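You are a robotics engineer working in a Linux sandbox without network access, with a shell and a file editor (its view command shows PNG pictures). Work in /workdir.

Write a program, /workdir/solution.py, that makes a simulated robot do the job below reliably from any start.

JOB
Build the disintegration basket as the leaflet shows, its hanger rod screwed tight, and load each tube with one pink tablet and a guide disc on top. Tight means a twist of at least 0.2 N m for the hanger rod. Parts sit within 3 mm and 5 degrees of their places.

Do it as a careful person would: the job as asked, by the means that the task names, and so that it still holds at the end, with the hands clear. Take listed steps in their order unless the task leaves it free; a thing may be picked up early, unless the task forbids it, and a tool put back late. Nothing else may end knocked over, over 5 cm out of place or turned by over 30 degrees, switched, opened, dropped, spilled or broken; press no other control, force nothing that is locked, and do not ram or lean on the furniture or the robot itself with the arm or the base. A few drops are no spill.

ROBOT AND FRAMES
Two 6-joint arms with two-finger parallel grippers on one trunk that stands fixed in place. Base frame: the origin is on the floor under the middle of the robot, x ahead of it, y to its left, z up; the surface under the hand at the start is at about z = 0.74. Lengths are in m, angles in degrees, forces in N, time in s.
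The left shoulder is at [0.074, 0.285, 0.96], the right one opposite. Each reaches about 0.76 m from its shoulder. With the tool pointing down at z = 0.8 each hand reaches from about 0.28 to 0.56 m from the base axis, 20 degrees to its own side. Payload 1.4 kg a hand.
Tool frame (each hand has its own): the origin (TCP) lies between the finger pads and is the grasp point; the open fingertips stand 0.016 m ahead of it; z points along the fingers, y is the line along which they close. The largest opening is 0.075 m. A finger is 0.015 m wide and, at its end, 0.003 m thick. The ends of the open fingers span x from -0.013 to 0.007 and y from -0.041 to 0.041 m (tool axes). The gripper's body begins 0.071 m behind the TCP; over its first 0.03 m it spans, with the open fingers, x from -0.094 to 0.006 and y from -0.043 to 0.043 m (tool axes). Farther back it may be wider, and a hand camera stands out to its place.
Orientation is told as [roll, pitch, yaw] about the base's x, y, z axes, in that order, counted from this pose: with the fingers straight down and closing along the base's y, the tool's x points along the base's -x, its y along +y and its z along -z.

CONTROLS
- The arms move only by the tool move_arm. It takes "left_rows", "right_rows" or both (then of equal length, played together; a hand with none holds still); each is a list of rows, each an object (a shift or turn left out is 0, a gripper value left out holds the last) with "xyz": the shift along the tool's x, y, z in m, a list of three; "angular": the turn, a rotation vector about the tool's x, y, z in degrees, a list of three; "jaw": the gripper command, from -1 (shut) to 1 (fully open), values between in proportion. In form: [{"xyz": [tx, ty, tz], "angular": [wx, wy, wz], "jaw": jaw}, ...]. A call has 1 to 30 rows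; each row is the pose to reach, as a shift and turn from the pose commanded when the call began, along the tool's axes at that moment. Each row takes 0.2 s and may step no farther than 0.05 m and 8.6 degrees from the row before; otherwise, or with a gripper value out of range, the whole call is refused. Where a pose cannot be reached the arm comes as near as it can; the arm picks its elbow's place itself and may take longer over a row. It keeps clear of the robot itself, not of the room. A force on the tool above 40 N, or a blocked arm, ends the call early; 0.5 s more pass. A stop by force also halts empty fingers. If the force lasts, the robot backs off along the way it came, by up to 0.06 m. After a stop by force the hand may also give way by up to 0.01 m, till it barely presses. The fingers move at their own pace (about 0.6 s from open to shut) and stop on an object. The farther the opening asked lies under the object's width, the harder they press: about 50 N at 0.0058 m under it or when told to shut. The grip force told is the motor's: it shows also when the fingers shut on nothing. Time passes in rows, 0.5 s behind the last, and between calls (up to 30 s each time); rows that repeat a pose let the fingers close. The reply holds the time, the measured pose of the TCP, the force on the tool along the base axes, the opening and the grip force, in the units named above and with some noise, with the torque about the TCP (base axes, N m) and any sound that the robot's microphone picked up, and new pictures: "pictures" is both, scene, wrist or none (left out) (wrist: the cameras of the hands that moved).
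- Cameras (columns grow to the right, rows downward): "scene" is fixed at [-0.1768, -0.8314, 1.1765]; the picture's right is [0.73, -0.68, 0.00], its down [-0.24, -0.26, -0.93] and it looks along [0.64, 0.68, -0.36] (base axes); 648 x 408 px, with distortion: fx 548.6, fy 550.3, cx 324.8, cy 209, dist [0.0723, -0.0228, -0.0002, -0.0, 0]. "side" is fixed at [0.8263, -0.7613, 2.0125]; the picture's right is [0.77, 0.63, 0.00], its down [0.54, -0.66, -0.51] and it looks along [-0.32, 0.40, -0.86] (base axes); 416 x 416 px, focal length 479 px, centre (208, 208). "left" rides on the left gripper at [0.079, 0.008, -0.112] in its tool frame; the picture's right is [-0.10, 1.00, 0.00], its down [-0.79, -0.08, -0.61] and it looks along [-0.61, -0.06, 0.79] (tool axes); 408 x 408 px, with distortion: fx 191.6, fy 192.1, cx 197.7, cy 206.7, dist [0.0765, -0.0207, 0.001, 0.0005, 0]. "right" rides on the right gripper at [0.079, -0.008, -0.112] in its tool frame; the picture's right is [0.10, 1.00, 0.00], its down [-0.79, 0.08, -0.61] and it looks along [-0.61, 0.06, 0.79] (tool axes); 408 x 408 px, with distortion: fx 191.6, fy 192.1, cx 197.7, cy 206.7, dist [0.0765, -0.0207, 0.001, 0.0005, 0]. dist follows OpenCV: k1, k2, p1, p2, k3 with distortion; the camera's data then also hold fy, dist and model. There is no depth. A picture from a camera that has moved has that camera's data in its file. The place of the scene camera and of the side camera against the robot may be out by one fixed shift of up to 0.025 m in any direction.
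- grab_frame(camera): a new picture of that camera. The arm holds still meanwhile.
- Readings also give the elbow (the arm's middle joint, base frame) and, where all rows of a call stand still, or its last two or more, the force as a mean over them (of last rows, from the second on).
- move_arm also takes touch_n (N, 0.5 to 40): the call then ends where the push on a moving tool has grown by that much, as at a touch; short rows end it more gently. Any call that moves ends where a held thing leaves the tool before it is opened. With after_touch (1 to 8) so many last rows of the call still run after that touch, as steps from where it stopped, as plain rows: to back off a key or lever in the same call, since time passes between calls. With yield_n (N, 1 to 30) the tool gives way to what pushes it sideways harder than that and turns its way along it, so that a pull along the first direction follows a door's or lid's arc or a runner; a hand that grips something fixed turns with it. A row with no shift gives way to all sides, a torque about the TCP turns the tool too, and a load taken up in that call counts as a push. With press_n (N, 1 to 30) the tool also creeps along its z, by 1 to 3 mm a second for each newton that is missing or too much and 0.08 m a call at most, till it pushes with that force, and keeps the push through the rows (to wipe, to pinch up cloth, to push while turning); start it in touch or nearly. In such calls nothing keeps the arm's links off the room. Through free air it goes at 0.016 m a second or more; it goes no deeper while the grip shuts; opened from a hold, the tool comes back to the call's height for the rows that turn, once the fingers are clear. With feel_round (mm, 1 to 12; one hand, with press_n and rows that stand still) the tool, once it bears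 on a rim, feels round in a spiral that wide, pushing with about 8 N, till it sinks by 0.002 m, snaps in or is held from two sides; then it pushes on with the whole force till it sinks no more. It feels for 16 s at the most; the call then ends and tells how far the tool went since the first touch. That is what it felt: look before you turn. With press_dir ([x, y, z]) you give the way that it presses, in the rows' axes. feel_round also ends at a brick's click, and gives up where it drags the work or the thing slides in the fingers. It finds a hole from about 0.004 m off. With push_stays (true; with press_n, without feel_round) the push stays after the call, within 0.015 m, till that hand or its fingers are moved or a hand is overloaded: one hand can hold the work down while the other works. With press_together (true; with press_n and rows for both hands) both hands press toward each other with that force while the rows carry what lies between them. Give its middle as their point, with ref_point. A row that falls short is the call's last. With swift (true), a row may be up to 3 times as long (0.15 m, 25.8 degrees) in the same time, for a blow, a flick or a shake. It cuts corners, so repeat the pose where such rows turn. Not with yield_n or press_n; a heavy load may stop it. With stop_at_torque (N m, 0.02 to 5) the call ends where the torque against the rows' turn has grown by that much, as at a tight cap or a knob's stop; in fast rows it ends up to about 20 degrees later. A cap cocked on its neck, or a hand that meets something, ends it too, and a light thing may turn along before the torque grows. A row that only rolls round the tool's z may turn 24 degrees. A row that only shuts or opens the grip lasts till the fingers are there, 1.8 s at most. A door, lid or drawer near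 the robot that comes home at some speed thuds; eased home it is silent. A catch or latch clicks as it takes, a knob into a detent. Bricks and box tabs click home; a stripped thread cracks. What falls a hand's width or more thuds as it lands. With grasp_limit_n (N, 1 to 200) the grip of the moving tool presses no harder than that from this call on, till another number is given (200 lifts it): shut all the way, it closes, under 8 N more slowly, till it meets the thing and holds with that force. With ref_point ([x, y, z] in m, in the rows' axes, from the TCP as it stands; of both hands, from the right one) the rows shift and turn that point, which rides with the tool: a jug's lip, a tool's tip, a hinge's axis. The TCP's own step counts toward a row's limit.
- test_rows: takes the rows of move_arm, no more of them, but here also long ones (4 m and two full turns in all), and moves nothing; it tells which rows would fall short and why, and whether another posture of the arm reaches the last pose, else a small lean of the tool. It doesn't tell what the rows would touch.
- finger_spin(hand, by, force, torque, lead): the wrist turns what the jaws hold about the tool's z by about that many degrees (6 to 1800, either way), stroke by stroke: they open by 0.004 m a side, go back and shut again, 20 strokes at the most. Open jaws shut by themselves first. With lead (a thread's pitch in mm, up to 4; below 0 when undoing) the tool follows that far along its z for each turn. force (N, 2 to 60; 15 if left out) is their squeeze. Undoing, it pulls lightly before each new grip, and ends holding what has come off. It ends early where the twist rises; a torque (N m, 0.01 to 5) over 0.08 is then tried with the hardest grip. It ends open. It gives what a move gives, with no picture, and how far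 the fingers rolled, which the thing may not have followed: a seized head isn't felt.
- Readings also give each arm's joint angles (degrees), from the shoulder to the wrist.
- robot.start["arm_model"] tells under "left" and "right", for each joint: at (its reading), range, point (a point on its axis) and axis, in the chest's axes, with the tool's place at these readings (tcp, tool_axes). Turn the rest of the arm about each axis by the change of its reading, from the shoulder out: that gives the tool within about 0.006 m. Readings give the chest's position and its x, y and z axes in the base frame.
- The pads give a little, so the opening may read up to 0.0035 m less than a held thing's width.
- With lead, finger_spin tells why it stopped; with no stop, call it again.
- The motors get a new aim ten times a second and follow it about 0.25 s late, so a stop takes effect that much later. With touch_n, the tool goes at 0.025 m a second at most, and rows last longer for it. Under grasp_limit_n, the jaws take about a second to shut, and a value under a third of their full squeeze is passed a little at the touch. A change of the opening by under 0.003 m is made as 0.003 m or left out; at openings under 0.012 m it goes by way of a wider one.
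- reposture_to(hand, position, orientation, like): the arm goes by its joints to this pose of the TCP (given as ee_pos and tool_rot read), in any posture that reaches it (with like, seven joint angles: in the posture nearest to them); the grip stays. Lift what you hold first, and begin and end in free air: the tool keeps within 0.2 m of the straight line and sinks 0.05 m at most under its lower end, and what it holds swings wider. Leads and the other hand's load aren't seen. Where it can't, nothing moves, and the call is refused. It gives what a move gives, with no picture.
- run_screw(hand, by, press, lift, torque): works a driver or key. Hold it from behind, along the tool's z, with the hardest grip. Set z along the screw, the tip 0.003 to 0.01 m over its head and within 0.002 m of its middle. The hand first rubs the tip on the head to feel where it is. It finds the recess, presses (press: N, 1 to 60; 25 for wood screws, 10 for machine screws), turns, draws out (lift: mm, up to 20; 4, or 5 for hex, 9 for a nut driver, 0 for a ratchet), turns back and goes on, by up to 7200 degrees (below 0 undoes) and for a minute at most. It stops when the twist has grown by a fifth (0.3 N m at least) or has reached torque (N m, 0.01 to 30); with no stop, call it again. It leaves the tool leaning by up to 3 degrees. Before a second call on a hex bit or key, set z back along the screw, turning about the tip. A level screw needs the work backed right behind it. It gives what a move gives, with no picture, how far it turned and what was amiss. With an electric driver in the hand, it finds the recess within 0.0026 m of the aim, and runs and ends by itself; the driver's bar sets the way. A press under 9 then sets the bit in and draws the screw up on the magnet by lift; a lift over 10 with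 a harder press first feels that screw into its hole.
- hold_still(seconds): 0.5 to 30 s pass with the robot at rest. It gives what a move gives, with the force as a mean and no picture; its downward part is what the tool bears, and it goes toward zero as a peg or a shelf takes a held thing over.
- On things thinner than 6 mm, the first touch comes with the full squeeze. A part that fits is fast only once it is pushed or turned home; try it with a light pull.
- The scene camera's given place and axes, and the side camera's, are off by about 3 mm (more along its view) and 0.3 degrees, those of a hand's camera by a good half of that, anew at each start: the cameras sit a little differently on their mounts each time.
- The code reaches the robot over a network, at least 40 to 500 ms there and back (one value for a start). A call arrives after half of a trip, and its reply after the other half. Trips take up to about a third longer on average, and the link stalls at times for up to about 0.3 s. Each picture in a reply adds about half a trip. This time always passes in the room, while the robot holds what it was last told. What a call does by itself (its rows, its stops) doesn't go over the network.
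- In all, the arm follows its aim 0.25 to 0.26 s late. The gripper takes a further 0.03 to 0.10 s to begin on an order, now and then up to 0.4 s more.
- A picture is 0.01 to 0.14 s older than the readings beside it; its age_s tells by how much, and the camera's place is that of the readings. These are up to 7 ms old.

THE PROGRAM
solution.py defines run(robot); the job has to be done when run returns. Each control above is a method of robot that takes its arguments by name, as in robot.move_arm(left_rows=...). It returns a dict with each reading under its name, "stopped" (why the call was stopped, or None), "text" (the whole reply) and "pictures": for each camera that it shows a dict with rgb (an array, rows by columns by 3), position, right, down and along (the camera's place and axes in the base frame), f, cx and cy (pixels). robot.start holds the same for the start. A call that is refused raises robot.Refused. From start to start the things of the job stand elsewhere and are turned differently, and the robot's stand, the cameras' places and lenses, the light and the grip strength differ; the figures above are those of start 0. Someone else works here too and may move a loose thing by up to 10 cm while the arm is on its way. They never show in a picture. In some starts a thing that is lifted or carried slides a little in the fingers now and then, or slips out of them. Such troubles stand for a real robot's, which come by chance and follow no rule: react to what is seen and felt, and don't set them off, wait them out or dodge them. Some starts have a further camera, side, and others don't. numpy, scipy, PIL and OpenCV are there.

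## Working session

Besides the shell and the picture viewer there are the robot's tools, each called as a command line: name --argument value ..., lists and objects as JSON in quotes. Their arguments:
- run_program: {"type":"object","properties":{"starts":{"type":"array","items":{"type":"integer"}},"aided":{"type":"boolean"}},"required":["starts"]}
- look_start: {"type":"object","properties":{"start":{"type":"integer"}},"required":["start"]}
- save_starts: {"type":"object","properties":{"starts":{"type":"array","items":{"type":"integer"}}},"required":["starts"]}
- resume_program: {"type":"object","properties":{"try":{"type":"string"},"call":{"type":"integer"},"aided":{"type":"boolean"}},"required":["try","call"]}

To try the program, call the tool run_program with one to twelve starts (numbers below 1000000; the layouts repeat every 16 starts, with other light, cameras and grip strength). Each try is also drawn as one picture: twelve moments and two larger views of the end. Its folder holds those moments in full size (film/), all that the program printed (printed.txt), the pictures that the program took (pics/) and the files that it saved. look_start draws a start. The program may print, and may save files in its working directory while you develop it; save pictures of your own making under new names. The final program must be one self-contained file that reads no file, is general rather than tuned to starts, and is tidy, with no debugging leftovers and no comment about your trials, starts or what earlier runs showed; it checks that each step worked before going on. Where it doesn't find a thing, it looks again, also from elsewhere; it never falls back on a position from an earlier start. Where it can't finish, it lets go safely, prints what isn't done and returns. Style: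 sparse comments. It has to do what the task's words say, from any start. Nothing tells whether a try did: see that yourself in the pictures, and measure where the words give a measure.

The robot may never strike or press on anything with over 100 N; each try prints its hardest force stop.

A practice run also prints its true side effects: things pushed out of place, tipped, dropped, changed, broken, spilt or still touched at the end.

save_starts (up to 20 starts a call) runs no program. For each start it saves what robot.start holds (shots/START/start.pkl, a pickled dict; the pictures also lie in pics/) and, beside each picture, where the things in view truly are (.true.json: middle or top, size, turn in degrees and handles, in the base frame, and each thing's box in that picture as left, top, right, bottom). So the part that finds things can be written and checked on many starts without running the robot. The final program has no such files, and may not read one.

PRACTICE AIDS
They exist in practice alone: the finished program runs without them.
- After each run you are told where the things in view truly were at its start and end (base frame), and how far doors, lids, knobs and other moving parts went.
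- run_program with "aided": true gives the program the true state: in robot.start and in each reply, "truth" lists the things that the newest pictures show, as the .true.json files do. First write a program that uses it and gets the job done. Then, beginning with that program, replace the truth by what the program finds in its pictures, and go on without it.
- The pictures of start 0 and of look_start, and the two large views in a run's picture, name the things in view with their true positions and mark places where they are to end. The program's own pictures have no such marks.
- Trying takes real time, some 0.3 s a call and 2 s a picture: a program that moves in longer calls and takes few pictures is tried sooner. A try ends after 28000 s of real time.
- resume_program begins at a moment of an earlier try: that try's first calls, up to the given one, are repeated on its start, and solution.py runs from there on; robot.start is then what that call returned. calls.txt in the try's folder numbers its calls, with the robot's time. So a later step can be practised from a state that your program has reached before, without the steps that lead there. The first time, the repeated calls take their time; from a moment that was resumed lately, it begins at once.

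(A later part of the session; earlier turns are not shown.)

```bash
cd /workdir && cat src/p3_arm.py src/p4_calib.py
```

```text
# ---------------------------------------------------------------- moving

RUN_UP = np.array([0.8, 0, 0, 0, 0.8, 0.8]) * DEG
SWING_PLAY = 0.3 * DEG
MOST_LEAD = np.repeat([16 * MM, 4 * DEG], 3)


def straight(start, end, step):
    """Poses along a straight line, without its start."""
    move = untwist(inv(start) @ end)
    count = int(max(norm(move[:3]) / step, norm(move[3:]) / (170 * DEG * step))) + 1
    return start @ twist(move * np.linspace(0, 1, count + 1)[1:, None])


class Arm:
    """An arm whose true joint angles are its readings plus offsets that the camera finds."""

    def __init__(self, robot, side):
        self.robot, self.side = robot, side
        self.outward = 1 if side == 'left' else -1
        self.told_root = np.array(robot.start['chest position']) + [0.06, 0.3 * self.outward, 0]
        self.root, self.offset, self.mount = at(self.told_root), np.zeros(6), CAMERA_MOUNT[side]
        self.reading, self.slack = np.zeros(6), 0.
        self.take(robot.start)
        self.aim, self.lead = self.reading, np.zeros(6)
        self.hold, self.held = None, None
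        self.bench_colour = np.ones(3, np.float32)

    def take(self, reply):
        self.reply = reply
        roll, pitch, yaw = np.array(reply[self.side + '_tool_rot']) * DEG
        read = at(reply[self.side + '_ee_pos'] - self.told_root) @ rot(Z, yaw) @ rot(Y, pitch) @ rot(X, roll) @ DOWN
        before, self.reading = self.reading, inverse(read)
        if np.isnan(self.reading).any():
            self.reading[1:4] = np.array(reply[self.side + '_joint angles'])[[1, 3, 4]] * DEG
        self.slack = np.clip(self.slack + self.reading[0] - before[0], 0, SWING_PLAY)
        self.opening = reply[self.side + '_width']

    def to_true(self, reading):
        return reading + self.offset + sag(reading)

    def to_reading(self, q):
        return q - self.offset - sag(q - self.offset)

    @property
    def joints(self):
        return self.to_true(self.reading) - [self.slack, 0, 0, 0, 0, 0]

    @property
    def tool(self):
        return self.pose(self.joints)

    def pose(self, q):
        return self.root @ forward(q)

    def solve(self, T, margin=3 * DEG):
        """True joint angles for tool poses, NaN where out of reach."""
        q = inverse(inv(self.root) @ T)
        read = self.to_reading(q)
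        fine = ((read > JOINT_LOW + margin) & (read < JOINT_HIGH - margin)).all(-1) & (read[..., 2] > ELBOW_BEND + margin)
        return np.where(fine[..., None], q, np.nan)

    def reaches(self, T, margin=3 * DEG):
        return ~np.isnan(self.solve(T, margin)[..., 0])

    def station(self, swing, radius, height, lean):
        """The joint angles that hold the hand at this radius from the arm's root, swung inward by so many degrees."""
        foot = at(self.root[:3, 3] * [1, 1, 0]) @ rot(Z, -self.outward * swing * DEG)
        return self.solve(foot @ shift(radius, 0, height) @ facing(0, lean * DEG))

    def play(self, aims, opening=None, pace=0.04, look=False, **options):
        """Runs through joint aims, at least one row each. A stop is left in self.stopped."""
        path = [self.aim]
        for q in aims:
            fine = forward(np.linspace(path[-1], q, 13))
            steps = untwist(inv(fine[:-1]) @ fine[1:])
            count = int(12 * max(norm(steps[:, :3]).max() / pace, norm(steps[:, 3:]).max() / (190 * DEG * pace))) + 1
            path += list(np.linspace(path[-1], q, count + 1)[1:])
        jaw = {} if opening is None else {'jaw': float(np.clip(2 * opening / MAX_OPENING - 1, -1, 1))}
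        for first in range(1, len(path), 20):
            part = np.array(path[first:first + 20])
            moves = untwist(inv(forward(self.aim)) @ forward(part))
            rows = [{'xyz': m[:3].tolist(), 'angular': (m[3:] / DEG).tolist(), **jaw} for m in moves]
            if look and first + 20 >= len(path):
                options['pictures'] = 'wrist'
            self.take(self.robot.move_arm(**{self.side + '_rows': rows}, **options))
            self.stopped = self.reply['stopped'] or next((key for key in self.reply if 'out of reach' in key), None)
            self.aim = self.reading if self.stopped else part[-1]
            if self.stopped:
                break

    def look(self):
        pictures = self.reply.get('pictures') or {}
        if self.side not in pictures:
            pictures = self.robot.grab_frame(camera=self.side)['pictures']
        return View(self, pictures[self.side])

    def travel(self, waypoints, **options):
        """Goes through true joint angles. The joints that bear no weight end from one side, so that their play lies alike."""
        *aims, goal = self.to_reading(np.array(waypoints))
        self.play(aims + [goal + RUN_UP] * 2 + [goal + RUN_UP / 2, goal, goal], **options)
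        self.slack = 0.
        self.lead = -self.miss(self.pose(self.to_true(self.aim)))
        self.lead[3:] *= norm(self.lead[3:]) > 0.7 * DEG

    @property
    def load(self):
        """Balls round what the hand holds, in the tool's frame."""
        return np.pad(carry(self.hold, self.held.kind.balls[:, :3]), ((0, 0), (0, 1))) if self.held else np.zeros((0, 4))

    def foot(self, tool):
        """The foot of what the hand holds, or else the TCP, for a tool pose."""
        return (tool @ self.hold @ shift(z=self.held.kind.bottom) if self.held else tool)[..., :3, 3]

    def miss(self, tool):
        """How far the foot is shifted, and the hand turned, from where this tool pose has them."""
        return np.r_[self.foot(self.tool) - self.foot(tool), untwist(self.tool @ inv(tool))[3:]]

    def glide(self, tools, pace=0.012, **options):
        """Goes straight through near poses, aiming ahead by what friction and load held back in the last free moves."""
        feet = self.foot(tools)
        ends = [self.pose(self.to_true(self.aim)), *(at(feet) @ twist(self.lead) @ at(-feet) @ tools)]
        path = self.to_reading(self.solve(np.vstack([straight(a, b, 0.85 * pace) for a, b in zip(ends, ends[1:])]), -2 * DEG))
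        if np.isnan(path).any():
            raise Setback('out of reach')
        self.play([*path, path[-1]], pace=pace, **options)
        print('   glide', self.miss(tools[-1]) / ([MM] * 3 + [DEG] * 3), 'lead', self.lead / ([MM] * 3 + [DEG] * 3), round(self.slack / DEG, 2), self.reply[self.side + '_wrist_force'], self.stopped or '')  #D

    def push(self, *tools):
        """A short move that may be in touch with something."""
        self.glide(np.array(tools))
        self.check()

    def check(self):
        if self.stopped:
            raise Setback(f'the {self.side} arm was stopped: {self.stopped}')

    def creep(self, *tools):
        """A short move through free air, which teaches how far to aim ahead."""
        self.push(*tools)
        miss = self.miss(tools[-1])
        swing = np.cross([0, 0, 1], self.tool[:3, 3] - self.root[:3, 3])
        aside = miss[:3] @ unit(swing)
        play = (SWING_PLAY * (aside < 0) - self.slack) * (abs(aside) > 0.4 * MM)
        step = np.r_[play * swing - miss[:3], -miss[3:] * (norm(miss[3:]) > 0.7 * DEG)]
        self.lead = np.clip(self.lead + 0.75 * step, -MOST_LEAD, MOST_LEAD)

    def settle(self, tool, within=0.6 * MM, tries=8):
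        """Comes down to a pose again and again until it is met; friction then acts as in the descent that follows."""
        for _ in range(tries):
            miss = self.miss(tool)
            if norm(miss[:2]) < within and abs(miss[2]) < 2 * MM:
                return
            self.creep(shift(z=6 * MM) @ tool, shift(z=2 * MM) @ tool, tool)

    def descend(self, tool, heights):
        for height in heights:
            self.creep(shift(z=height) @ tool)

    def rise(self, height):
        self.push(shift(z=height + 4 * MM) @ self.tool)

    def jaws(self, opening, rows=3, **options):
        self.play([self.aim] * rows, opening, **options)


# ---------------------------------------------------------------- the stand and the arms' calibration

def match_plate(image, cell, hole_radius, scale=1.):
    """Best match of a white plate with six holes in a plan view: score, row, column and turn."""
    half = int(0.058 * scale / cell)
    x, y = np.mgrid[-half:half + 1, -half:half + 1] * cell / scale
    best = (-1, 0, 0, 0)
    for turn in np.arange(-30, 30, 6) * DEG:
        template = np.hypot(x, y) < PLATE_R
        for hole in carry(rot(Z, turn), HOLES):
            template &= np.hypot(x - hole[0], y - hole[1]) > hole_radius
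        scores = cv2.matchTemplate(image, template.astype(np.float32), cv2.TM_CCOEFF_NORMED)
        _, score, _, (column, row) = cv2.minMaxLoc(scores)
        best = max(best, (score, row + half, column + half, turn))
    return best


def spot_base(view):
    """Finds the lower plate on its teal stand in a picture whose pose may be several degrees out."""
    teal = is_teal(view.rgb) & (view.open_sky > 0)
    count, _, stats, centres = cv2.connectedComponentsWithStats(teal.astype(np.uint8))
    if count < 2 or stats[1:, 4].max() < 200:
        return None
    middle = view.at_height(centres[1 + stats[1:, 4].argmax()], PLATE_Z - 0.01)
    steps = np.arange(-0.12, 0.12, 0.002)
    image = view.plan(view.rgb[..., 0], middle[0] + steps, middle[1] + steps, PLATE_Z)[0]
    (score, row, column, turn), scale = max((match_plate(image, 0.002, 13.5 * MM, s), s) for s in (0.84, 0.92, 1, 1.09, 1.19))
    if score < 0.55:
        return None
    place = view.eye + ([middle[0] + steps[row], middle[1] + steps[column], PLATE_Z] - view.eye) / scale
    rough = Fit([view], base_shape, at(place) @ rot(Z, turn), slack(20, 20, 5, 5), (4, 3, 2))
    fits = [Fit([view], base_shape, rough.pose @ rot(Z, k * 60 * DEG), slack(20, 20, 8, 8), (2, 1.5)) for k in (-1, 0, 1)]
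    best = max(fits, key=lambda fit: fit.count)
    return best if best.quality > 0.6 and best.count > 110 else None


class Calibration:
    """The errors of both arms and the pose of the base, from sightings of the base."""

    # per arm: pose of the root, joint offsets, pose of the camera on its mount
    PRIOR = np.r_[slack(8, 3, 0.5, 0.01), np.array([0.6, 0.5, 0.5, 2.5, 1.5, 3]) * DEG, slack(1.5, 1.5, 0.2, 0.2)]
    WOBBLE = np.diag(slack(0.3, 0.3, 0.08, 0.08)) ** 2

    def __init__(self, arms):
        self.arms, self.sightings = arms, []
        self.x = None

    @staticmethod
    def base_pose(x):
        return shift(x[0], x[1], PLATE_Z) @ rot(Z, x[2])

    @property
    def base(self):
        return self.base_pose(self.x)

    def add(self, view, fit):
        turn = bearing(fit.pose[:3, 0])
        if self.x is None:
            self.x = np.r_[fit.place[:2], wrap(turn, np.pi), np.zeros(36)]
        seen, spread = inv(view.pose) @ fit.pose, fit.spread
        if abs(wrap(turn - self.x[2])) > np.pi / 2:
            half_turn = np.array([-1, -1, 1] * 2)
            seen, spread = seen @ rot(Z, np.pi), spread * np.outer(half_turn, half_turn)
        self.sightings.append((self.arms.index(view.arm), view.reading, seen, inv(np.linalg.cholesky(spread + self.WOBBLE))))

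    def errors(self, x):
        e = x[3:].reshape(2, 18) * self.PRIOR
        roots = at([arm.told_root for arm in self.arms]) @ twist(e[:, :6])
        return roots, e[:, 6:12], np.array([CAMERA_MOUNT[arm.side] for arm in self.arms]) @ twist(e[:, 12:])

    def solve(self):
        which, readings, seen, whiten = map(np.array, zip(*self.sightings))

        def misses(x):
            roots, offsets, mounts = self.errors(x)
            cameras = roots[which] @ forward(readings + sag(readings) + offsets[which]) @ mounts[which]
            miss = np.einsum('nij,nj->ni', whiten, untwist(inv(cameras @ seen) @ self.base_pose(x)))
            return np.r_[(miss / (1 + (norm(miss)[:, None] / 5) ** 2) ** 0.3).ravel(), x[3:]]

        result = least_squares(misses, self.x, x_scale=[0.005, 0.005, 0.01] + [1] * 36, max_nfev=60)
        self.x, self.misses = result.x, result.fun[:6 * len(which)].reshape(-1, 6)
        for arm, *errors in zip(self.arms, *self.errors(self.x)):
            arm.root, arm.offset, arm.mount = errors
```

```bash
cd /workdir && cat src/p5_find.py src/p6_plan.py
```

```text
# ---------------------------------------------------------------- finding things

def balance_colours(views, base):
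    """Takes the colour of the bench round the stand as each camera's grey."""
    u, v = grid(np.arange(-0.1, 0.12, 0.01), np.arange(-0.4, 0.4, 0.01))
    points = carry(base, np.c_[u, v, 0 * u + TABLE - PLATE_Z])
    for arm in {view.arm for view in views}:
        own = [view for view in views if view.arm is arm]
        colours = np.vstack([sample(view.rgb, view.pixel(points))[view.shows(points)] for view in own])
        dull = np.ptp(colours, axis=1) < 0.35 * colours.max(1)
        arm.bench_colour = np.median(colours[dull], 0)
    for view in views:
        for channel in ('colour', 'grey', 'green', 'pink'):
            vars(view).pop(channel, None)


def ring_of(inner, outer, cell):
    half = int(outer / cell)
    radius = np.hypot(*np.mgrid[-half:half + 1, -half:half + 1]) * cell
    return ((radius >= inner) & (radius <= outer)).astype(np.float32)


class Plan:
    """Plan views of a part of the bench, fused from several pictures."""

    CELL = 2 * MM

    def __init__(self, views, frame, near, far, half_width):
        self.views, self.frame = views, frame @ shift(near, -half_width, -frame[2, 3])
        self.shape = int((far - near) / self.CELL), int(2 * half_width / self.CELL)
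        self.middle, self.pixels = frame[:3, 3], {}

    def point(self, row, column, z):
        return (self.frame @ shift(row * self.CELL, column * self.CELL, z))[..., :3, 3]

    def cell(self, points):
        return carry(inv(self.frame), np.atleast_2d(points))[..., :2] / self.CELL

    def fuse(self, channel, z):
        """The median of the pictures at a height, of a channel or a function of the view; NaN where none shows it."""
        if z not in self.pixels:
            cells = np.dstack([*np.indices(self.shape) * self.CELL, np.full(self.shape, z)])
            points = carry(self.frame, cells).astype(np.float32)
            self.pixels[z] = []
            for view in self.views:
                uv = view.pixel(points).astype(np.float32)
                shown = (sample(view.open_sky, uv, cv2.INTER_NEAREST) > 0) & (norm(points - view.eye) < 0.66)
                self.pixels[z].append((uv, shown))
        images = [channel(view) if callable(channel) else getattr(view, channel) for view in self.views]
        stack = np.array([np.where(shown, sample(image, uv), np.nan) for image, (uv, shown) in zip(images, self.pixels[z])])
        stack.sort(0)
        count = (~np.isnan(stack)).sum(0, keepdims=True)
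        return sum(np.take_along_axis(stack, k, 0)[0] for k in (np.maximum(count - 1, 0) // 2, count // 2)) / 2

    def peaks(self, score, least, apart):
        score = np.nan_to_num(score, nan=-9)
        rows, columns = np.nonzero((score == ndimage.maximum_filter(score, int(2 * apart / self.CELL) + 1)) & (score > least))
        return sorted(zip(score[rows, columns], rows, columns), reverse=True)

    def rectangles(self, image, length, width, turns, most=1, band=0.012):
        """Poses on the bench where a rectangle stands out most above its border."""
        half = int((np.hypot(length, width) / 2 + band) / self.CELL)
        u, v = np.mgrid[-half:half + 1, -half:half + 1] * self.CELL
        scores = []
        for turn in turns:
            along, across = u * np.cos(turn) + v * np.sin(turn), v * np.cos(turn) - u * np.sin(turn)
            out = np.maximum(abs(along) - length / 2, abs(across) - width / 2)
            inside, border = (out < 0) & (out > -2 * band), (out > 0) & (out < band)
            scores.append(cv2.filter2D(image, -1, np.float32(inside / inside.sum() - border / border.sum())))
        scores = np.array(scores)
        return [at(self.point(row, column, TABLE)) @ rot(Z, bearing(self.frame[:3, 0]) + turns[scores[:, row, column].argmax()])
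                for _, row, column in self.peaks(scores.max(0), 0.03, 0.03)[:most]]

    def patches(self, mask, least):
        """Rectangles (pose, length, width) round the parts of a mask that are wider than least, the largest first."""
        mask = cv2.morphologyEx(mask.astype(np.uint8), cv2.MORPH_OPEN, ring_of(0, least / 2, self.CELL).astype(np.uint8))
        contours = cv2.findContours(mask, cv2.RETR_EXTERNAL, cv2.CHAIN_APPROX_NONE)[0]
        for contour in sorted(contours, key=cv2.contourArea, reverse=True):
            (row, column), size, turn = cv2.minAreaRect(contour[..., ::-1].copy())
            yield (at(self.point(row, column, TABLE)) @ rot(Z, bearing(self.frame[:3, 0]) + turn * DEG),
                   *(np.array(size) + 1) * self.CELL)

    def mean_over(self, image, inner, outer):
        """The mean over a ring round each cell."""
        ring = ring_of(inner, outer, self.CELL)
        return cv2.filter2D(image, -1, ring / ring.sum())


def lying(place, direction):
    return at(place) @ rot(Z, direction) @ rot(Y, np.pi / 2)


def best_views(views, place, most=6):
    return sorted((view for view in views if view.shows(place)[0]), key=lambda view: norm(view.eye - place))[:most]


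def distinct(fits, least, apart):
    """The good fits, best first, without those that repeat a better one."""
    kept = []
    for fit in sorted(fits, key=lambda fit: -fit.quality):
        if fit.quality > least and all(norm((fit.place - other.place)[:2]) > apart for other in kept):
            kept.append(fit)
    return kept


def find_tubes(plan):
    layers = [np.nan_to_num(plan.fuse('green', TABLE + z)) for z in (0.013, 0.04, 0.066)]
    upright = np.minimum.reduce([plan.mean_over(layer, 0, 9 * MM) for layer in layers])
    top = np.nan_to_num(plan.fuse('grey', TABLE + TUBE_LEN), nan=1)
    rim = plan.mean_over(top, 10.5 * MM, 13.5 * MM) - np.maximum(plan.mean_over(top, 5 * MM, 8 * MM), plan.mean_over(top, 16 * MM, 19 * MM))
    peaks = plan.peaks(upright, 0.018, 0.015)[:20] + plan.peaks(rim * (upright > 0.02), 0.04, 0.015)[:10]
    guesses = [(at(plan.point(row, column, TABLE + TUBE_LEN / 2 + 2 * MM)), slack(15, 4, 0.5, 0.01)) for _, row, column in peaks]
    low = plan.mean_over(layers[0], 0, 7 * MM)
    turns = np.arange(0, 180, 10) * DEG

    def moved(along, across, turn):
        row, column = carry(rot(Z, turn), np.array([[along, across, 0]]))[0, :2] / plan.CELL
        return cv2.warpAffine(low, np.array([[1, 0, -column], [0, 1, -row]]), low.shape[::-1])

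    flat = np.array([np.minimum.reduce([moved(along, 0, turn) for along in (-0.029, -0.01, 0.01, 0.029)])
                     - sum(np.maximum(moved(0, across, turn), 0) for across in (-0.024, 0.024)) / 2 for turn in turns])
    for _, row, column in plan.peaks(flat.max(0), 0.018, 0.02)[:12]:
        direction = bearing(plan.frame[:3, 0]) + turns[flat[:, row, column].argmax()]
        guesses.append((lying(plan.point(row, column, TABLE + TUBE_R), direction), np.array([2, 10, 10, 140, 30, 0.1]) * MM))
    fits = [Fit(best_views(plan.views, guess[:3, 3]), tube_shape, guess, room, (6, 4, 3, 2, 1.5))
            for guess, room in guesses if best_views(plan.views, guess[:3, 3])]
    return distinct(fits, 0.2, 0.024)


def find_tablets(plan):
    pink = np.fmax.reduce([plan.fuse('pink', TABLE + z) for z in (0.004, 0.011, 0.018)])
    pink = np.nan_to_num(pink)
    score = plan.mean_over(pink, 0, 4 * MM) - plan.mean_over(np.maximum(pink, 0), 14 * MM, 18 * MM)
    fits = []
    for _, row, column in plan.peaks(score, 0.1, 0.008)[:20]:
        place = plan.point(row, column, TABLE + 0.006)
        if best_views(plan.views, place):
            fits.append(Fit(best_views(plan.views, place), tablet_shape, at(place), slack(10, 6, 1, 0.01), (5, 3, 2, 1.5)))
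    return distinct(fits, 0.2, 0.008)


def find_discs(plan):
    fits = []
    for z in (TABLE + 0.0235, TABLE + DISC_THICK):
        grey = np.nan_to_num(plan.fuse('grey', z), nan=1)
        brightest = cv2.dilate(plan.mean_over(grey, 0, 3 * MM), ring_of(20 * MM, 23 * MM, plan.CELL).astype(np.uint8))
        for _, row, column in plan.peaks(plan.mean_over(grey, 0, 9 * MM) - brightest, 0.15, 0.012)[:14]:
            place = plan.point(row, column, z - DISC_THICK / 2)
            if best_views(plan.views, place):
                fits.append(Fit(best_views(plan.views, place), disc_shape, at(place), slack(6, 1.5, 0.5, 0.01), (3, 2, 1.5)))
    return distinct(fits, 0.2, 0.018)


def find_lid(plan):
    fits = []
    grey = np.nan_to_num(plan.fuse('grey', TABLE + LID_THICK), nan=1)
    for _ in range(3):
        _, row, column, turn = match_plate(grey, plan.CELL, 11 * MM)
        guess = at(plan.point(row, column, TABLE + LID_THICK)) @ rot(Z, bearing(plan.frame[:3, 0]) + turn)
        grey = cv2.circle(grey.copy(), (column, row), int(PLATE_R / plan.CELL), 1., -1)
        if best_views(plan.views, guess[:3, 3]):
            fits.append(Fit(best_views(plan.views, guess[:3, 3]), lid_shape, guess, slack(6, 2, 1, 6)))
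    return distinct(fits, 0.2, 0.05)


def find_disc_rack(plan, discs):
    """The dark rack under the row of discs."""
    dark = -np.clip(np.nan_to_num(plan.fuse('grey', TABLE + 0.004), nan=1), 0.5, 1.05)
    guesses = plan.rectangles(dark, *DISC_RACK[:2], np.arange(0, 180, 3) * DEG, 3)
    if len(discs) > 1:
        a, b = max(itertools.combinations(discs, 2), key=lambda pair: norm(pair[0] - pair[1]))
        guesses += [at([*(a + b)[:2] / 2, TABLE]) @ rot(Z, bearing(a - b)) @ shift(y=side * RAIL_OFFSET) for side in (-1, 1)]
    fits = [Fit(best_views(plan.views, guess[:3, 3]), box_shape(DISC_RACK), guess @ shift(z=DISC_RACK[2] / 2), slack(4, 1, 0.1, 3), (3, 2, 1.5))
            for guess in guesses if best_views(plan.views, guess[:3, 3])]
    best = max(fits, key=lambda fit: fit.quality + 0.1 * sum(norm(disc - fit.place) < 0.13 for disc in discs), default=None)
    return best and at([*best.place[:2], TABLE]) @ rot(Z, bearing(best.pose[:3, 0]))


def find_leaflet_foot(plan):
    """The middle of the leaflet's lower edge, with x pointing behind it."""
    grey = np.clip(np.nan_to_num(plan.fuse('grey', TABLE + 0.003), nan=1), 0.9, 1.5)
    grey[:int(plan.cell(plan.middle)[0, 0] + 0.06 / plan.CELL)] = 1
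    u, v = np.mgrid[-110:111, -110:111] * plan.CELL
    best = (0, 0, 0, 0)
    for turn in np.arange(-30, 30.1, 1.5) * DEG:
        behind, along = u * np.cos(turn) + v * np.sin(turn), v * np.cos(turn) - u * np.sin(turn)
        step = np.sign(behind) * (abs(behind) < 0.012) * (abs(along) < 0.21)
        _, score, _, (column, row) = cv2.minMaxLoc(cv2.filter2D(grey, -1, np.float32(step / abs(step).sum())))
        best = max(best, (score, row, column, turn))
    return at(plan.point(best[1], best[2], TABLE)) @ rot(Z, bearing(plan.frame[:3, 0]) + best[3]) if best[0] > 0.06 else None


def find_holder(plan):
    top = np.nan_to_num(plan.fuse('grey', TABLE + HOLDER[2]), nan=1)
    foot = np.nan_to_num(plan.fuse('grey', TABLE + 0.004), nan=1)
    grey = np.clip(np.maximum(top, foot), 0.5, 1.1)
    block = plan.mean_over(grey, 0.05, 0.065) - plan.mean_over(grey, 0, 0.026)
    hole = np.minimum(plan.mean_over(top, 0.011, 0.02), 0.85) - plan.mean_over(top, 0, 0.005)
    fits = []
    for _, row, column in plan.peaks(np.minimum(hole, 0.4 * block) + 0.2 * hole, 0.02, 0.015)[:8]:
        guess = at(plan.point(row, column, TABLE + HOLDER[2] / 2))
        views = best_views(plan.views, guess[:3, 3], 5)
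        fits += [Fit(views, box_shape(HOLDER), guess @ rot(Z, turn), slack(4, 1, 0.1, 10), (3, 2, 1.5))
                 for turn in np.arange(0, 90, 15) * DEG if views]
    return distinct(fits, 0.2, 0.05)


# ---------------------------------------------------------------- what stands on the bench

class Solid:
    """A box about its middle, or a cylinder along its z."""

    def __init__(self, pose, size, is_round=False):
        self.pose, self.half, self.is_round = pose, np.array(size) / 2, is_round

    def distance(self, points):
        local = abs((points - self.pose[:3, 3]) @ self.pose[:3, :3])
        x, y, z = local[..., 0] - self.half[0], local[..., 1] - self.half[1], local[..., 2] - self.half[2]
        if self.is_round:
            x, y = np.hypot(local[..., 0], local[..., 1]) - self.half[0], -1.
        outside = np.sqrt(np.maximum(x, 0) ** 2 + np.maximum(y, 0) ** 2 + np.maximum(z, 0) ** 2)
        return outside + np.minimum(np.maximum(np.maximum(x, y), z), 0)


def block(foot, length, width, height):
    return Solid(foot @ shift(z=height / 2), (length, width, height))


def post(foot, radius, height):
    return Solid(foot @ shift(z=height / 2), (2 * radius, 2 * radius, height), True)


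def clearance(solids, tools, balls, far=0.03):
    """For each tool pose, the smallest gap (up to far) between balls that ride on it and the bench or the solids."""
    points = carry(tools, balls[:, :3])
    gap = np.minimum((points[..., 2] - balls[:, 3]).min(-1) - TABLE, far)
    for group in np.array_split(np.argsort(balls[:, 2]), min(4, len(balls))):
        middle = balls[group, :3].mean(0)
        bound = (norm(balls[group, :3] - middle) + balls[group, 3]).max()
        middles = carry(tools, middle[None])[..., 0, :]
        for solid in solids:
            near = solid.distance(middles) < bound + gap
            if near.any():
                gap[near] = np.minimum(gap[near], (solid.distance(points[near][:, group]) - balls[group, 3]).min(-1))
    return gap


def grip(lean, height, ahead=0., deep=9 * MM):
    """The tool in a thing's frame: the point (ahead, deep) of the fingers lies on the thing's axis at this height."""
    return shift(z=height) @ facing(0, lean * DEG) @ shift(-ahead, 0, -deep)


def tip_grip(lean, lowest):
    """A grip with the lowest corner of the fingers at a given height, and near the thing's axis."""
    tool = grip(lean, 0, np.clip(lean / 6, -5.5, 5.5) * MM, 13.5 * MM)
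    return shift(z=lowest - carry(tool, FINGER)[:, 2].min()) @ tool


class Kind:
    """A kind of part: its cylinders (radius, bottom, top), how it looks, and the grips that suit it, each with a cost."""

    def __init__(self, name, parts, width, shape, grips, spins=24, reversible=True, lift=0.035):
        self.name, self.parts, self.width, self.shape, self.lift = name, parts, width, shape, lift
        self.bottom = min(low for _, low, _ in parts)
        self.grips, self.grip_costs = map(np.array, zip(*grips))
        self.turns = rot(Z, np.arange(spins) * 2 * np.pi / spins)
        if reversible:
            self.turns = np.vstack([self.turns, rot(X, np.pi) @ self.turns])
        rings = [circle((0, 0, z), radius, 8 + 10 * (radius > 0.02), np.zeros(3))[0] for radius, low, high in parts
                 for z in np.linspace(low, high, int((high - low) / 0.02) + 2)]
        self.balls = np.pad(np.vstack(rings), ((0, 0), (0, 1)))

    def solids(self, pose):
        return [post(pose @ shift(z=low), radius, high - low) for radius, low, high in self.parts]


LEANS = range(0, 61, 5)
TUBE = Kind('tube', [(TUBE_R, -TUBE_LEN / 2, TUBE_LEN / 2)], 2 * TUBE_R, tube_shape,
            [(grip(lean, TUBE_LEN / 2 - depth * MM), cost) for lean in range(-70, 76, 5)
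             for depth, cost in ((2, 1.5), (12, 0), (26, 0.3)) if lean > 0 or lean % 10 == 0], spins=36)
LID = Kind('top plate', [(PLATE_R, -LID_THICK, 0), (HUB_R, 0, HUB_HEIGHT)], 2 * HUB_R, lid_shape,
           [(rot(Z, spin * DEG) @ tip_grip(lean, 2.5 * MM), 0) for lean in LEANS for spin in range(0, 60, 10)],
           spins=6, reversible=False)
ROD = Kind('rod', [(ROD_R, -ROD_LEN, KNOB_HEIGHT + BUTTON_HEIGHT), (KNOB_R, 0, KNOB_HEIGHT)], 2 * KNOB_R, rod_shape,
           [(grip(lean, 9 * MM), 0) for lean in LEANS], spins=36, reversible=False, lift=0.05)
TABLET = Kind('tablet', [(TABLET_R, -TABLET_THICK / 2, TABLET_THICK / 2)], 2 * TABLET_R, tablet_shape,
              [(tip_grip(lean, -1.7 * MM), 0) for lean in LEANS] + [(grip(lean, 0, 3 * MM, 14 * MM), 1) for lean in range(-80, -10, 10)],
              spins=36)
DISC = Kind('disc', [(DISC_R, -DISC_THICK / 2, DISC_THICK / 2)], 2 * DISC_R, disc_shape,
            [(tip_grip(lean, -1 * MM), 0) for lean in LEANS] + [(grip(lean, 0, 0, 12 * MM), 1) for lean in range(-80, -10, 10)],
            spins=36)


class Thing:
    def __init__(self, kind, pose):
        self.kind, self.pose = kind, pose
        self.failures = 0

    @property
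    def place(self):
        return self.pose[:3, 3]

    @property
    def solids(self):
        return self.kind.solids(self.pose)


def furniture(plan, base, discs, taken):
    """The stand, the racks, the leaflet and other blocks on the bench."""
    foot = base @ shift(z=TABLE - PLATE_Z)
    solids = [block(foot, 0.14, 0.14, 0.012), block(foot, 0.112, 0.112, 0.019), post(foot, PLATE_R, PLATE_Z - TABLE),
              post(base, 0.004, 0.016)]
    for pose, length, width in itertools.islice(plan.patches(plan.fuse(lambda view: np.float32(is_blue(view.colour)), TABLE + 0.008) > 0.5, 0.04), 1):
        solids += [block(pose, length, width, 0.008), block(pose, length - 0.045, width - 0.045, 0.015)]
    rack = find_disc_rack(plan, discs)
    if rack is not None:
        rail = RAIL_OFFSET * np.sign(sum(np.sign((disc - rack[:3, 3]) @ rack[:3, 1]) for disc in discs) + 0.5)
        solids += [block(rack, *DISC_RACK), block(rack @ shift(y=rail), DISC_RACK[0], 0.017, 0.014),
                   block(rack @ shift(y=-rail), DISC_RACK[0], 0.012, 0.014)]
    leaflet = find_leaflet_foot(plan)
    if leaflet is not None:
        solids.append(block(leaflet @ rot(Y, 28 * DEG) @ shift(0.1, 0, -0.01), 0.2, 0.45, 0.32))
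    places = plan.point(*np.indices(plan.shape), TABLE)
    dark = cv2.morphologyEx(np.uint8(plan.fuse('grey', TABLE + 0.004) < 0.76), cv2.MORPH_CLOSE, np.ones((7, 7))) > 0
    dark &= (np.minimum.reduce([solid.distance(places) for solid in solids]) > 0.03) & (abs(carry(inv(foot), places)[..., 0]) < 0.19)
    blocks = [block(pose, length, width, 0.1) for pose, length, width in plan.patches(dark, 0.04) if max(length, width) > 0.11]
    solids += [solid for solid in blocks if all(solid.distance(place) > 0 for place in taken)]
    return solids


# ---------------------------------------------------------------- planning

TRUNK = block(shift(-0.02, 0, 0), 0.32, 0.44, 1.4)


class Goal:
    """Where a thing is to be taken or let go; the hand comes straight down to it from rise above."""

    def __init__(self, kind, pose, solids, rise, gape):
        self.kind, self.pose, self.solids, self.rise, self.gape = kind, pose, solids, rise, gape
        self.tables = {}

    def judge(self, arm, tools):
        """The cost of each tool pose: infinite where it is out of reach or something is in the way."""
        costs = np.full(len(tools), np.inf)
        q, q_above = arm.solve(tools), arm.solve(shift(z=self.rise) @ tools)
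        which = np.flatnonzero(~np.isnan(q + q_above).any(-1))
        hand = hand_balls(self.kind.width + self.gape)
        solids = self.solids + [TRUNK]
        which = which[clearance(solids + self.kind.solids(self.pose), tools[which], hand, 0.001) > 0.5 * MM]
        lifts = shift(z=np.r_[0.006, np.arange(0.025, self.rise + 0.015, 0.025)])
        gap = clearance(solids, lifts[:, None] @ tools[which], hand, 0.012).min(0)
        body_gap = clearance(solids, lifts[:, None] @ tools[which], PALM, 0.025).min(0)
        q, straightest = q[which], np.minimum(q, q_above)[which, 2] - ELBOW_BEND
        eye = (tools[which] @ arm.mount)[:, :3, 3] - self.pose[:3, 3]
        cost = (0.008 / np.maximum(gap, 1e-4) + 0.02 / np.maximum(body_gap, 1e-4) + (20 * DEG / straightest) ** 1.5
                + (abs(q[:, 4:]) / [1.3, 1.7]).sum(1) ** 2 + 2 * np.maximum(0.5 - unit(eye)[:, 2], 0) / 0.3)
        costs[which] = np.where((gap > 1 * MM) & (body_gap > 4 * MM), cost, np.inf)
        return costs

    def options(self, arm, grips):
        """For each grip, the lowest cost and the tool pose that has it."""
        tools = self.pose @ self.kind.turns[None] @ grips[:, None]
        costs = self.judge(arm, tools.reshape(-1, 4, 4)).reshape(tools.shape[:2])
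        return costs.min(1), tools[np.arange(len(grips)), costs.argmin(1)]

    def table(self, arm):
        if arm not in self.tables:
            self.tables[arm] = self.options(arm, self.kind.grips)
        return self.tables[arm]


def best_leg(arms, start, end):
    """The best way to carry a thing from one goal to another in one grip."""
    legs = []
    for arm in arms:
        (there, picks), (back, places) = start.table(arm), end.table(arm)
        costs = there + back + start.kind.grip_costs
        k = costs.argmin()
        legs.append(SimpleNamespace(cost=costs[k], arm=arm, pick=picks[k], place=places[k], end=end))
    return min(legs, key=lambda leg: leg.cost)


def first_leg(arms, start, end, rests):
    """The first leg of the cheapest journey, which may set the thing down once or twice to take it anew."""
    best = best_leg(arms, start, end)
    cost, stop_cost = best.cost, 6
    if cost > 14:
        firsts = [leg for leg in (best_leg(arms, start, rest) for rest in rests()) if leg.cost < np.inf]
        lasts = [(best_leg(arms, rest, end).cost, rest) for rest in rests()]
        for leg in firsts:
            onward = min(last + (0 if rest is leg.end else stop_cost + best_leg(arms, leg.end, rest).cost)
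                         for last, rest in lasts)
            if leg.cost + stop_cost + onward < cost:
                best, cost = leg, leg.cost + stop_cost + onward
    return best if cost < np.inf else None


def free_spots(arms, solids, base, count=4):
    """Open places on the bench in easy reach of an arm."""
    u, v = grid(np.arange(-0.18, 0.1, 0.015), np.arange(-0.45, 0.45, 0.015))
    places = carry(base, np.c_[u, v, 0 * u + TABLE - PLATE_Z])
    room = np.minimum.reduce([solid.distance(places) for solid in solids + [TRUNK]])
    reach = np.array([norm((places - arm.root[:3, 3])[:, :2]) for arm in arms])
    merit = np.minimum(room, 0.08) - 0.4 * np.maximum(abs(reach - 0.38).min(0) - 0.05, 0) - 0.03 * reach.max(0)
    spots = []
    for k in np.argsort(-merit):
        if len(spots) < count and room[k] > 0.03 and all(norm(places[k] - spot) > 0.09 for spot in spots):
            spots.append(places[k])
    return spots


def rests_for(kind, spots, solids):
    """Ways to set a thing down for a new grip."""
    height = -kind.bottom
    poses = [at(spot) @ shift(z=height + drop) for spot in spots for drop in ((0, 0.009) if height < 0.006 else (0,))]
    if kind is TUBE:
        poses += [lying(spot + [0, 0, TUBE_R], turn * DEG) for spot in spots for turn in range(0, 180, 30)]
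    return [Goal(kind, pose, solids, kind.lift, 0.01) for pose in poses if kind is not ROD
            and min(solid.distance(carry(pose, kind.balls[:, :3])).min() for solid in solids) > 0.012]
```

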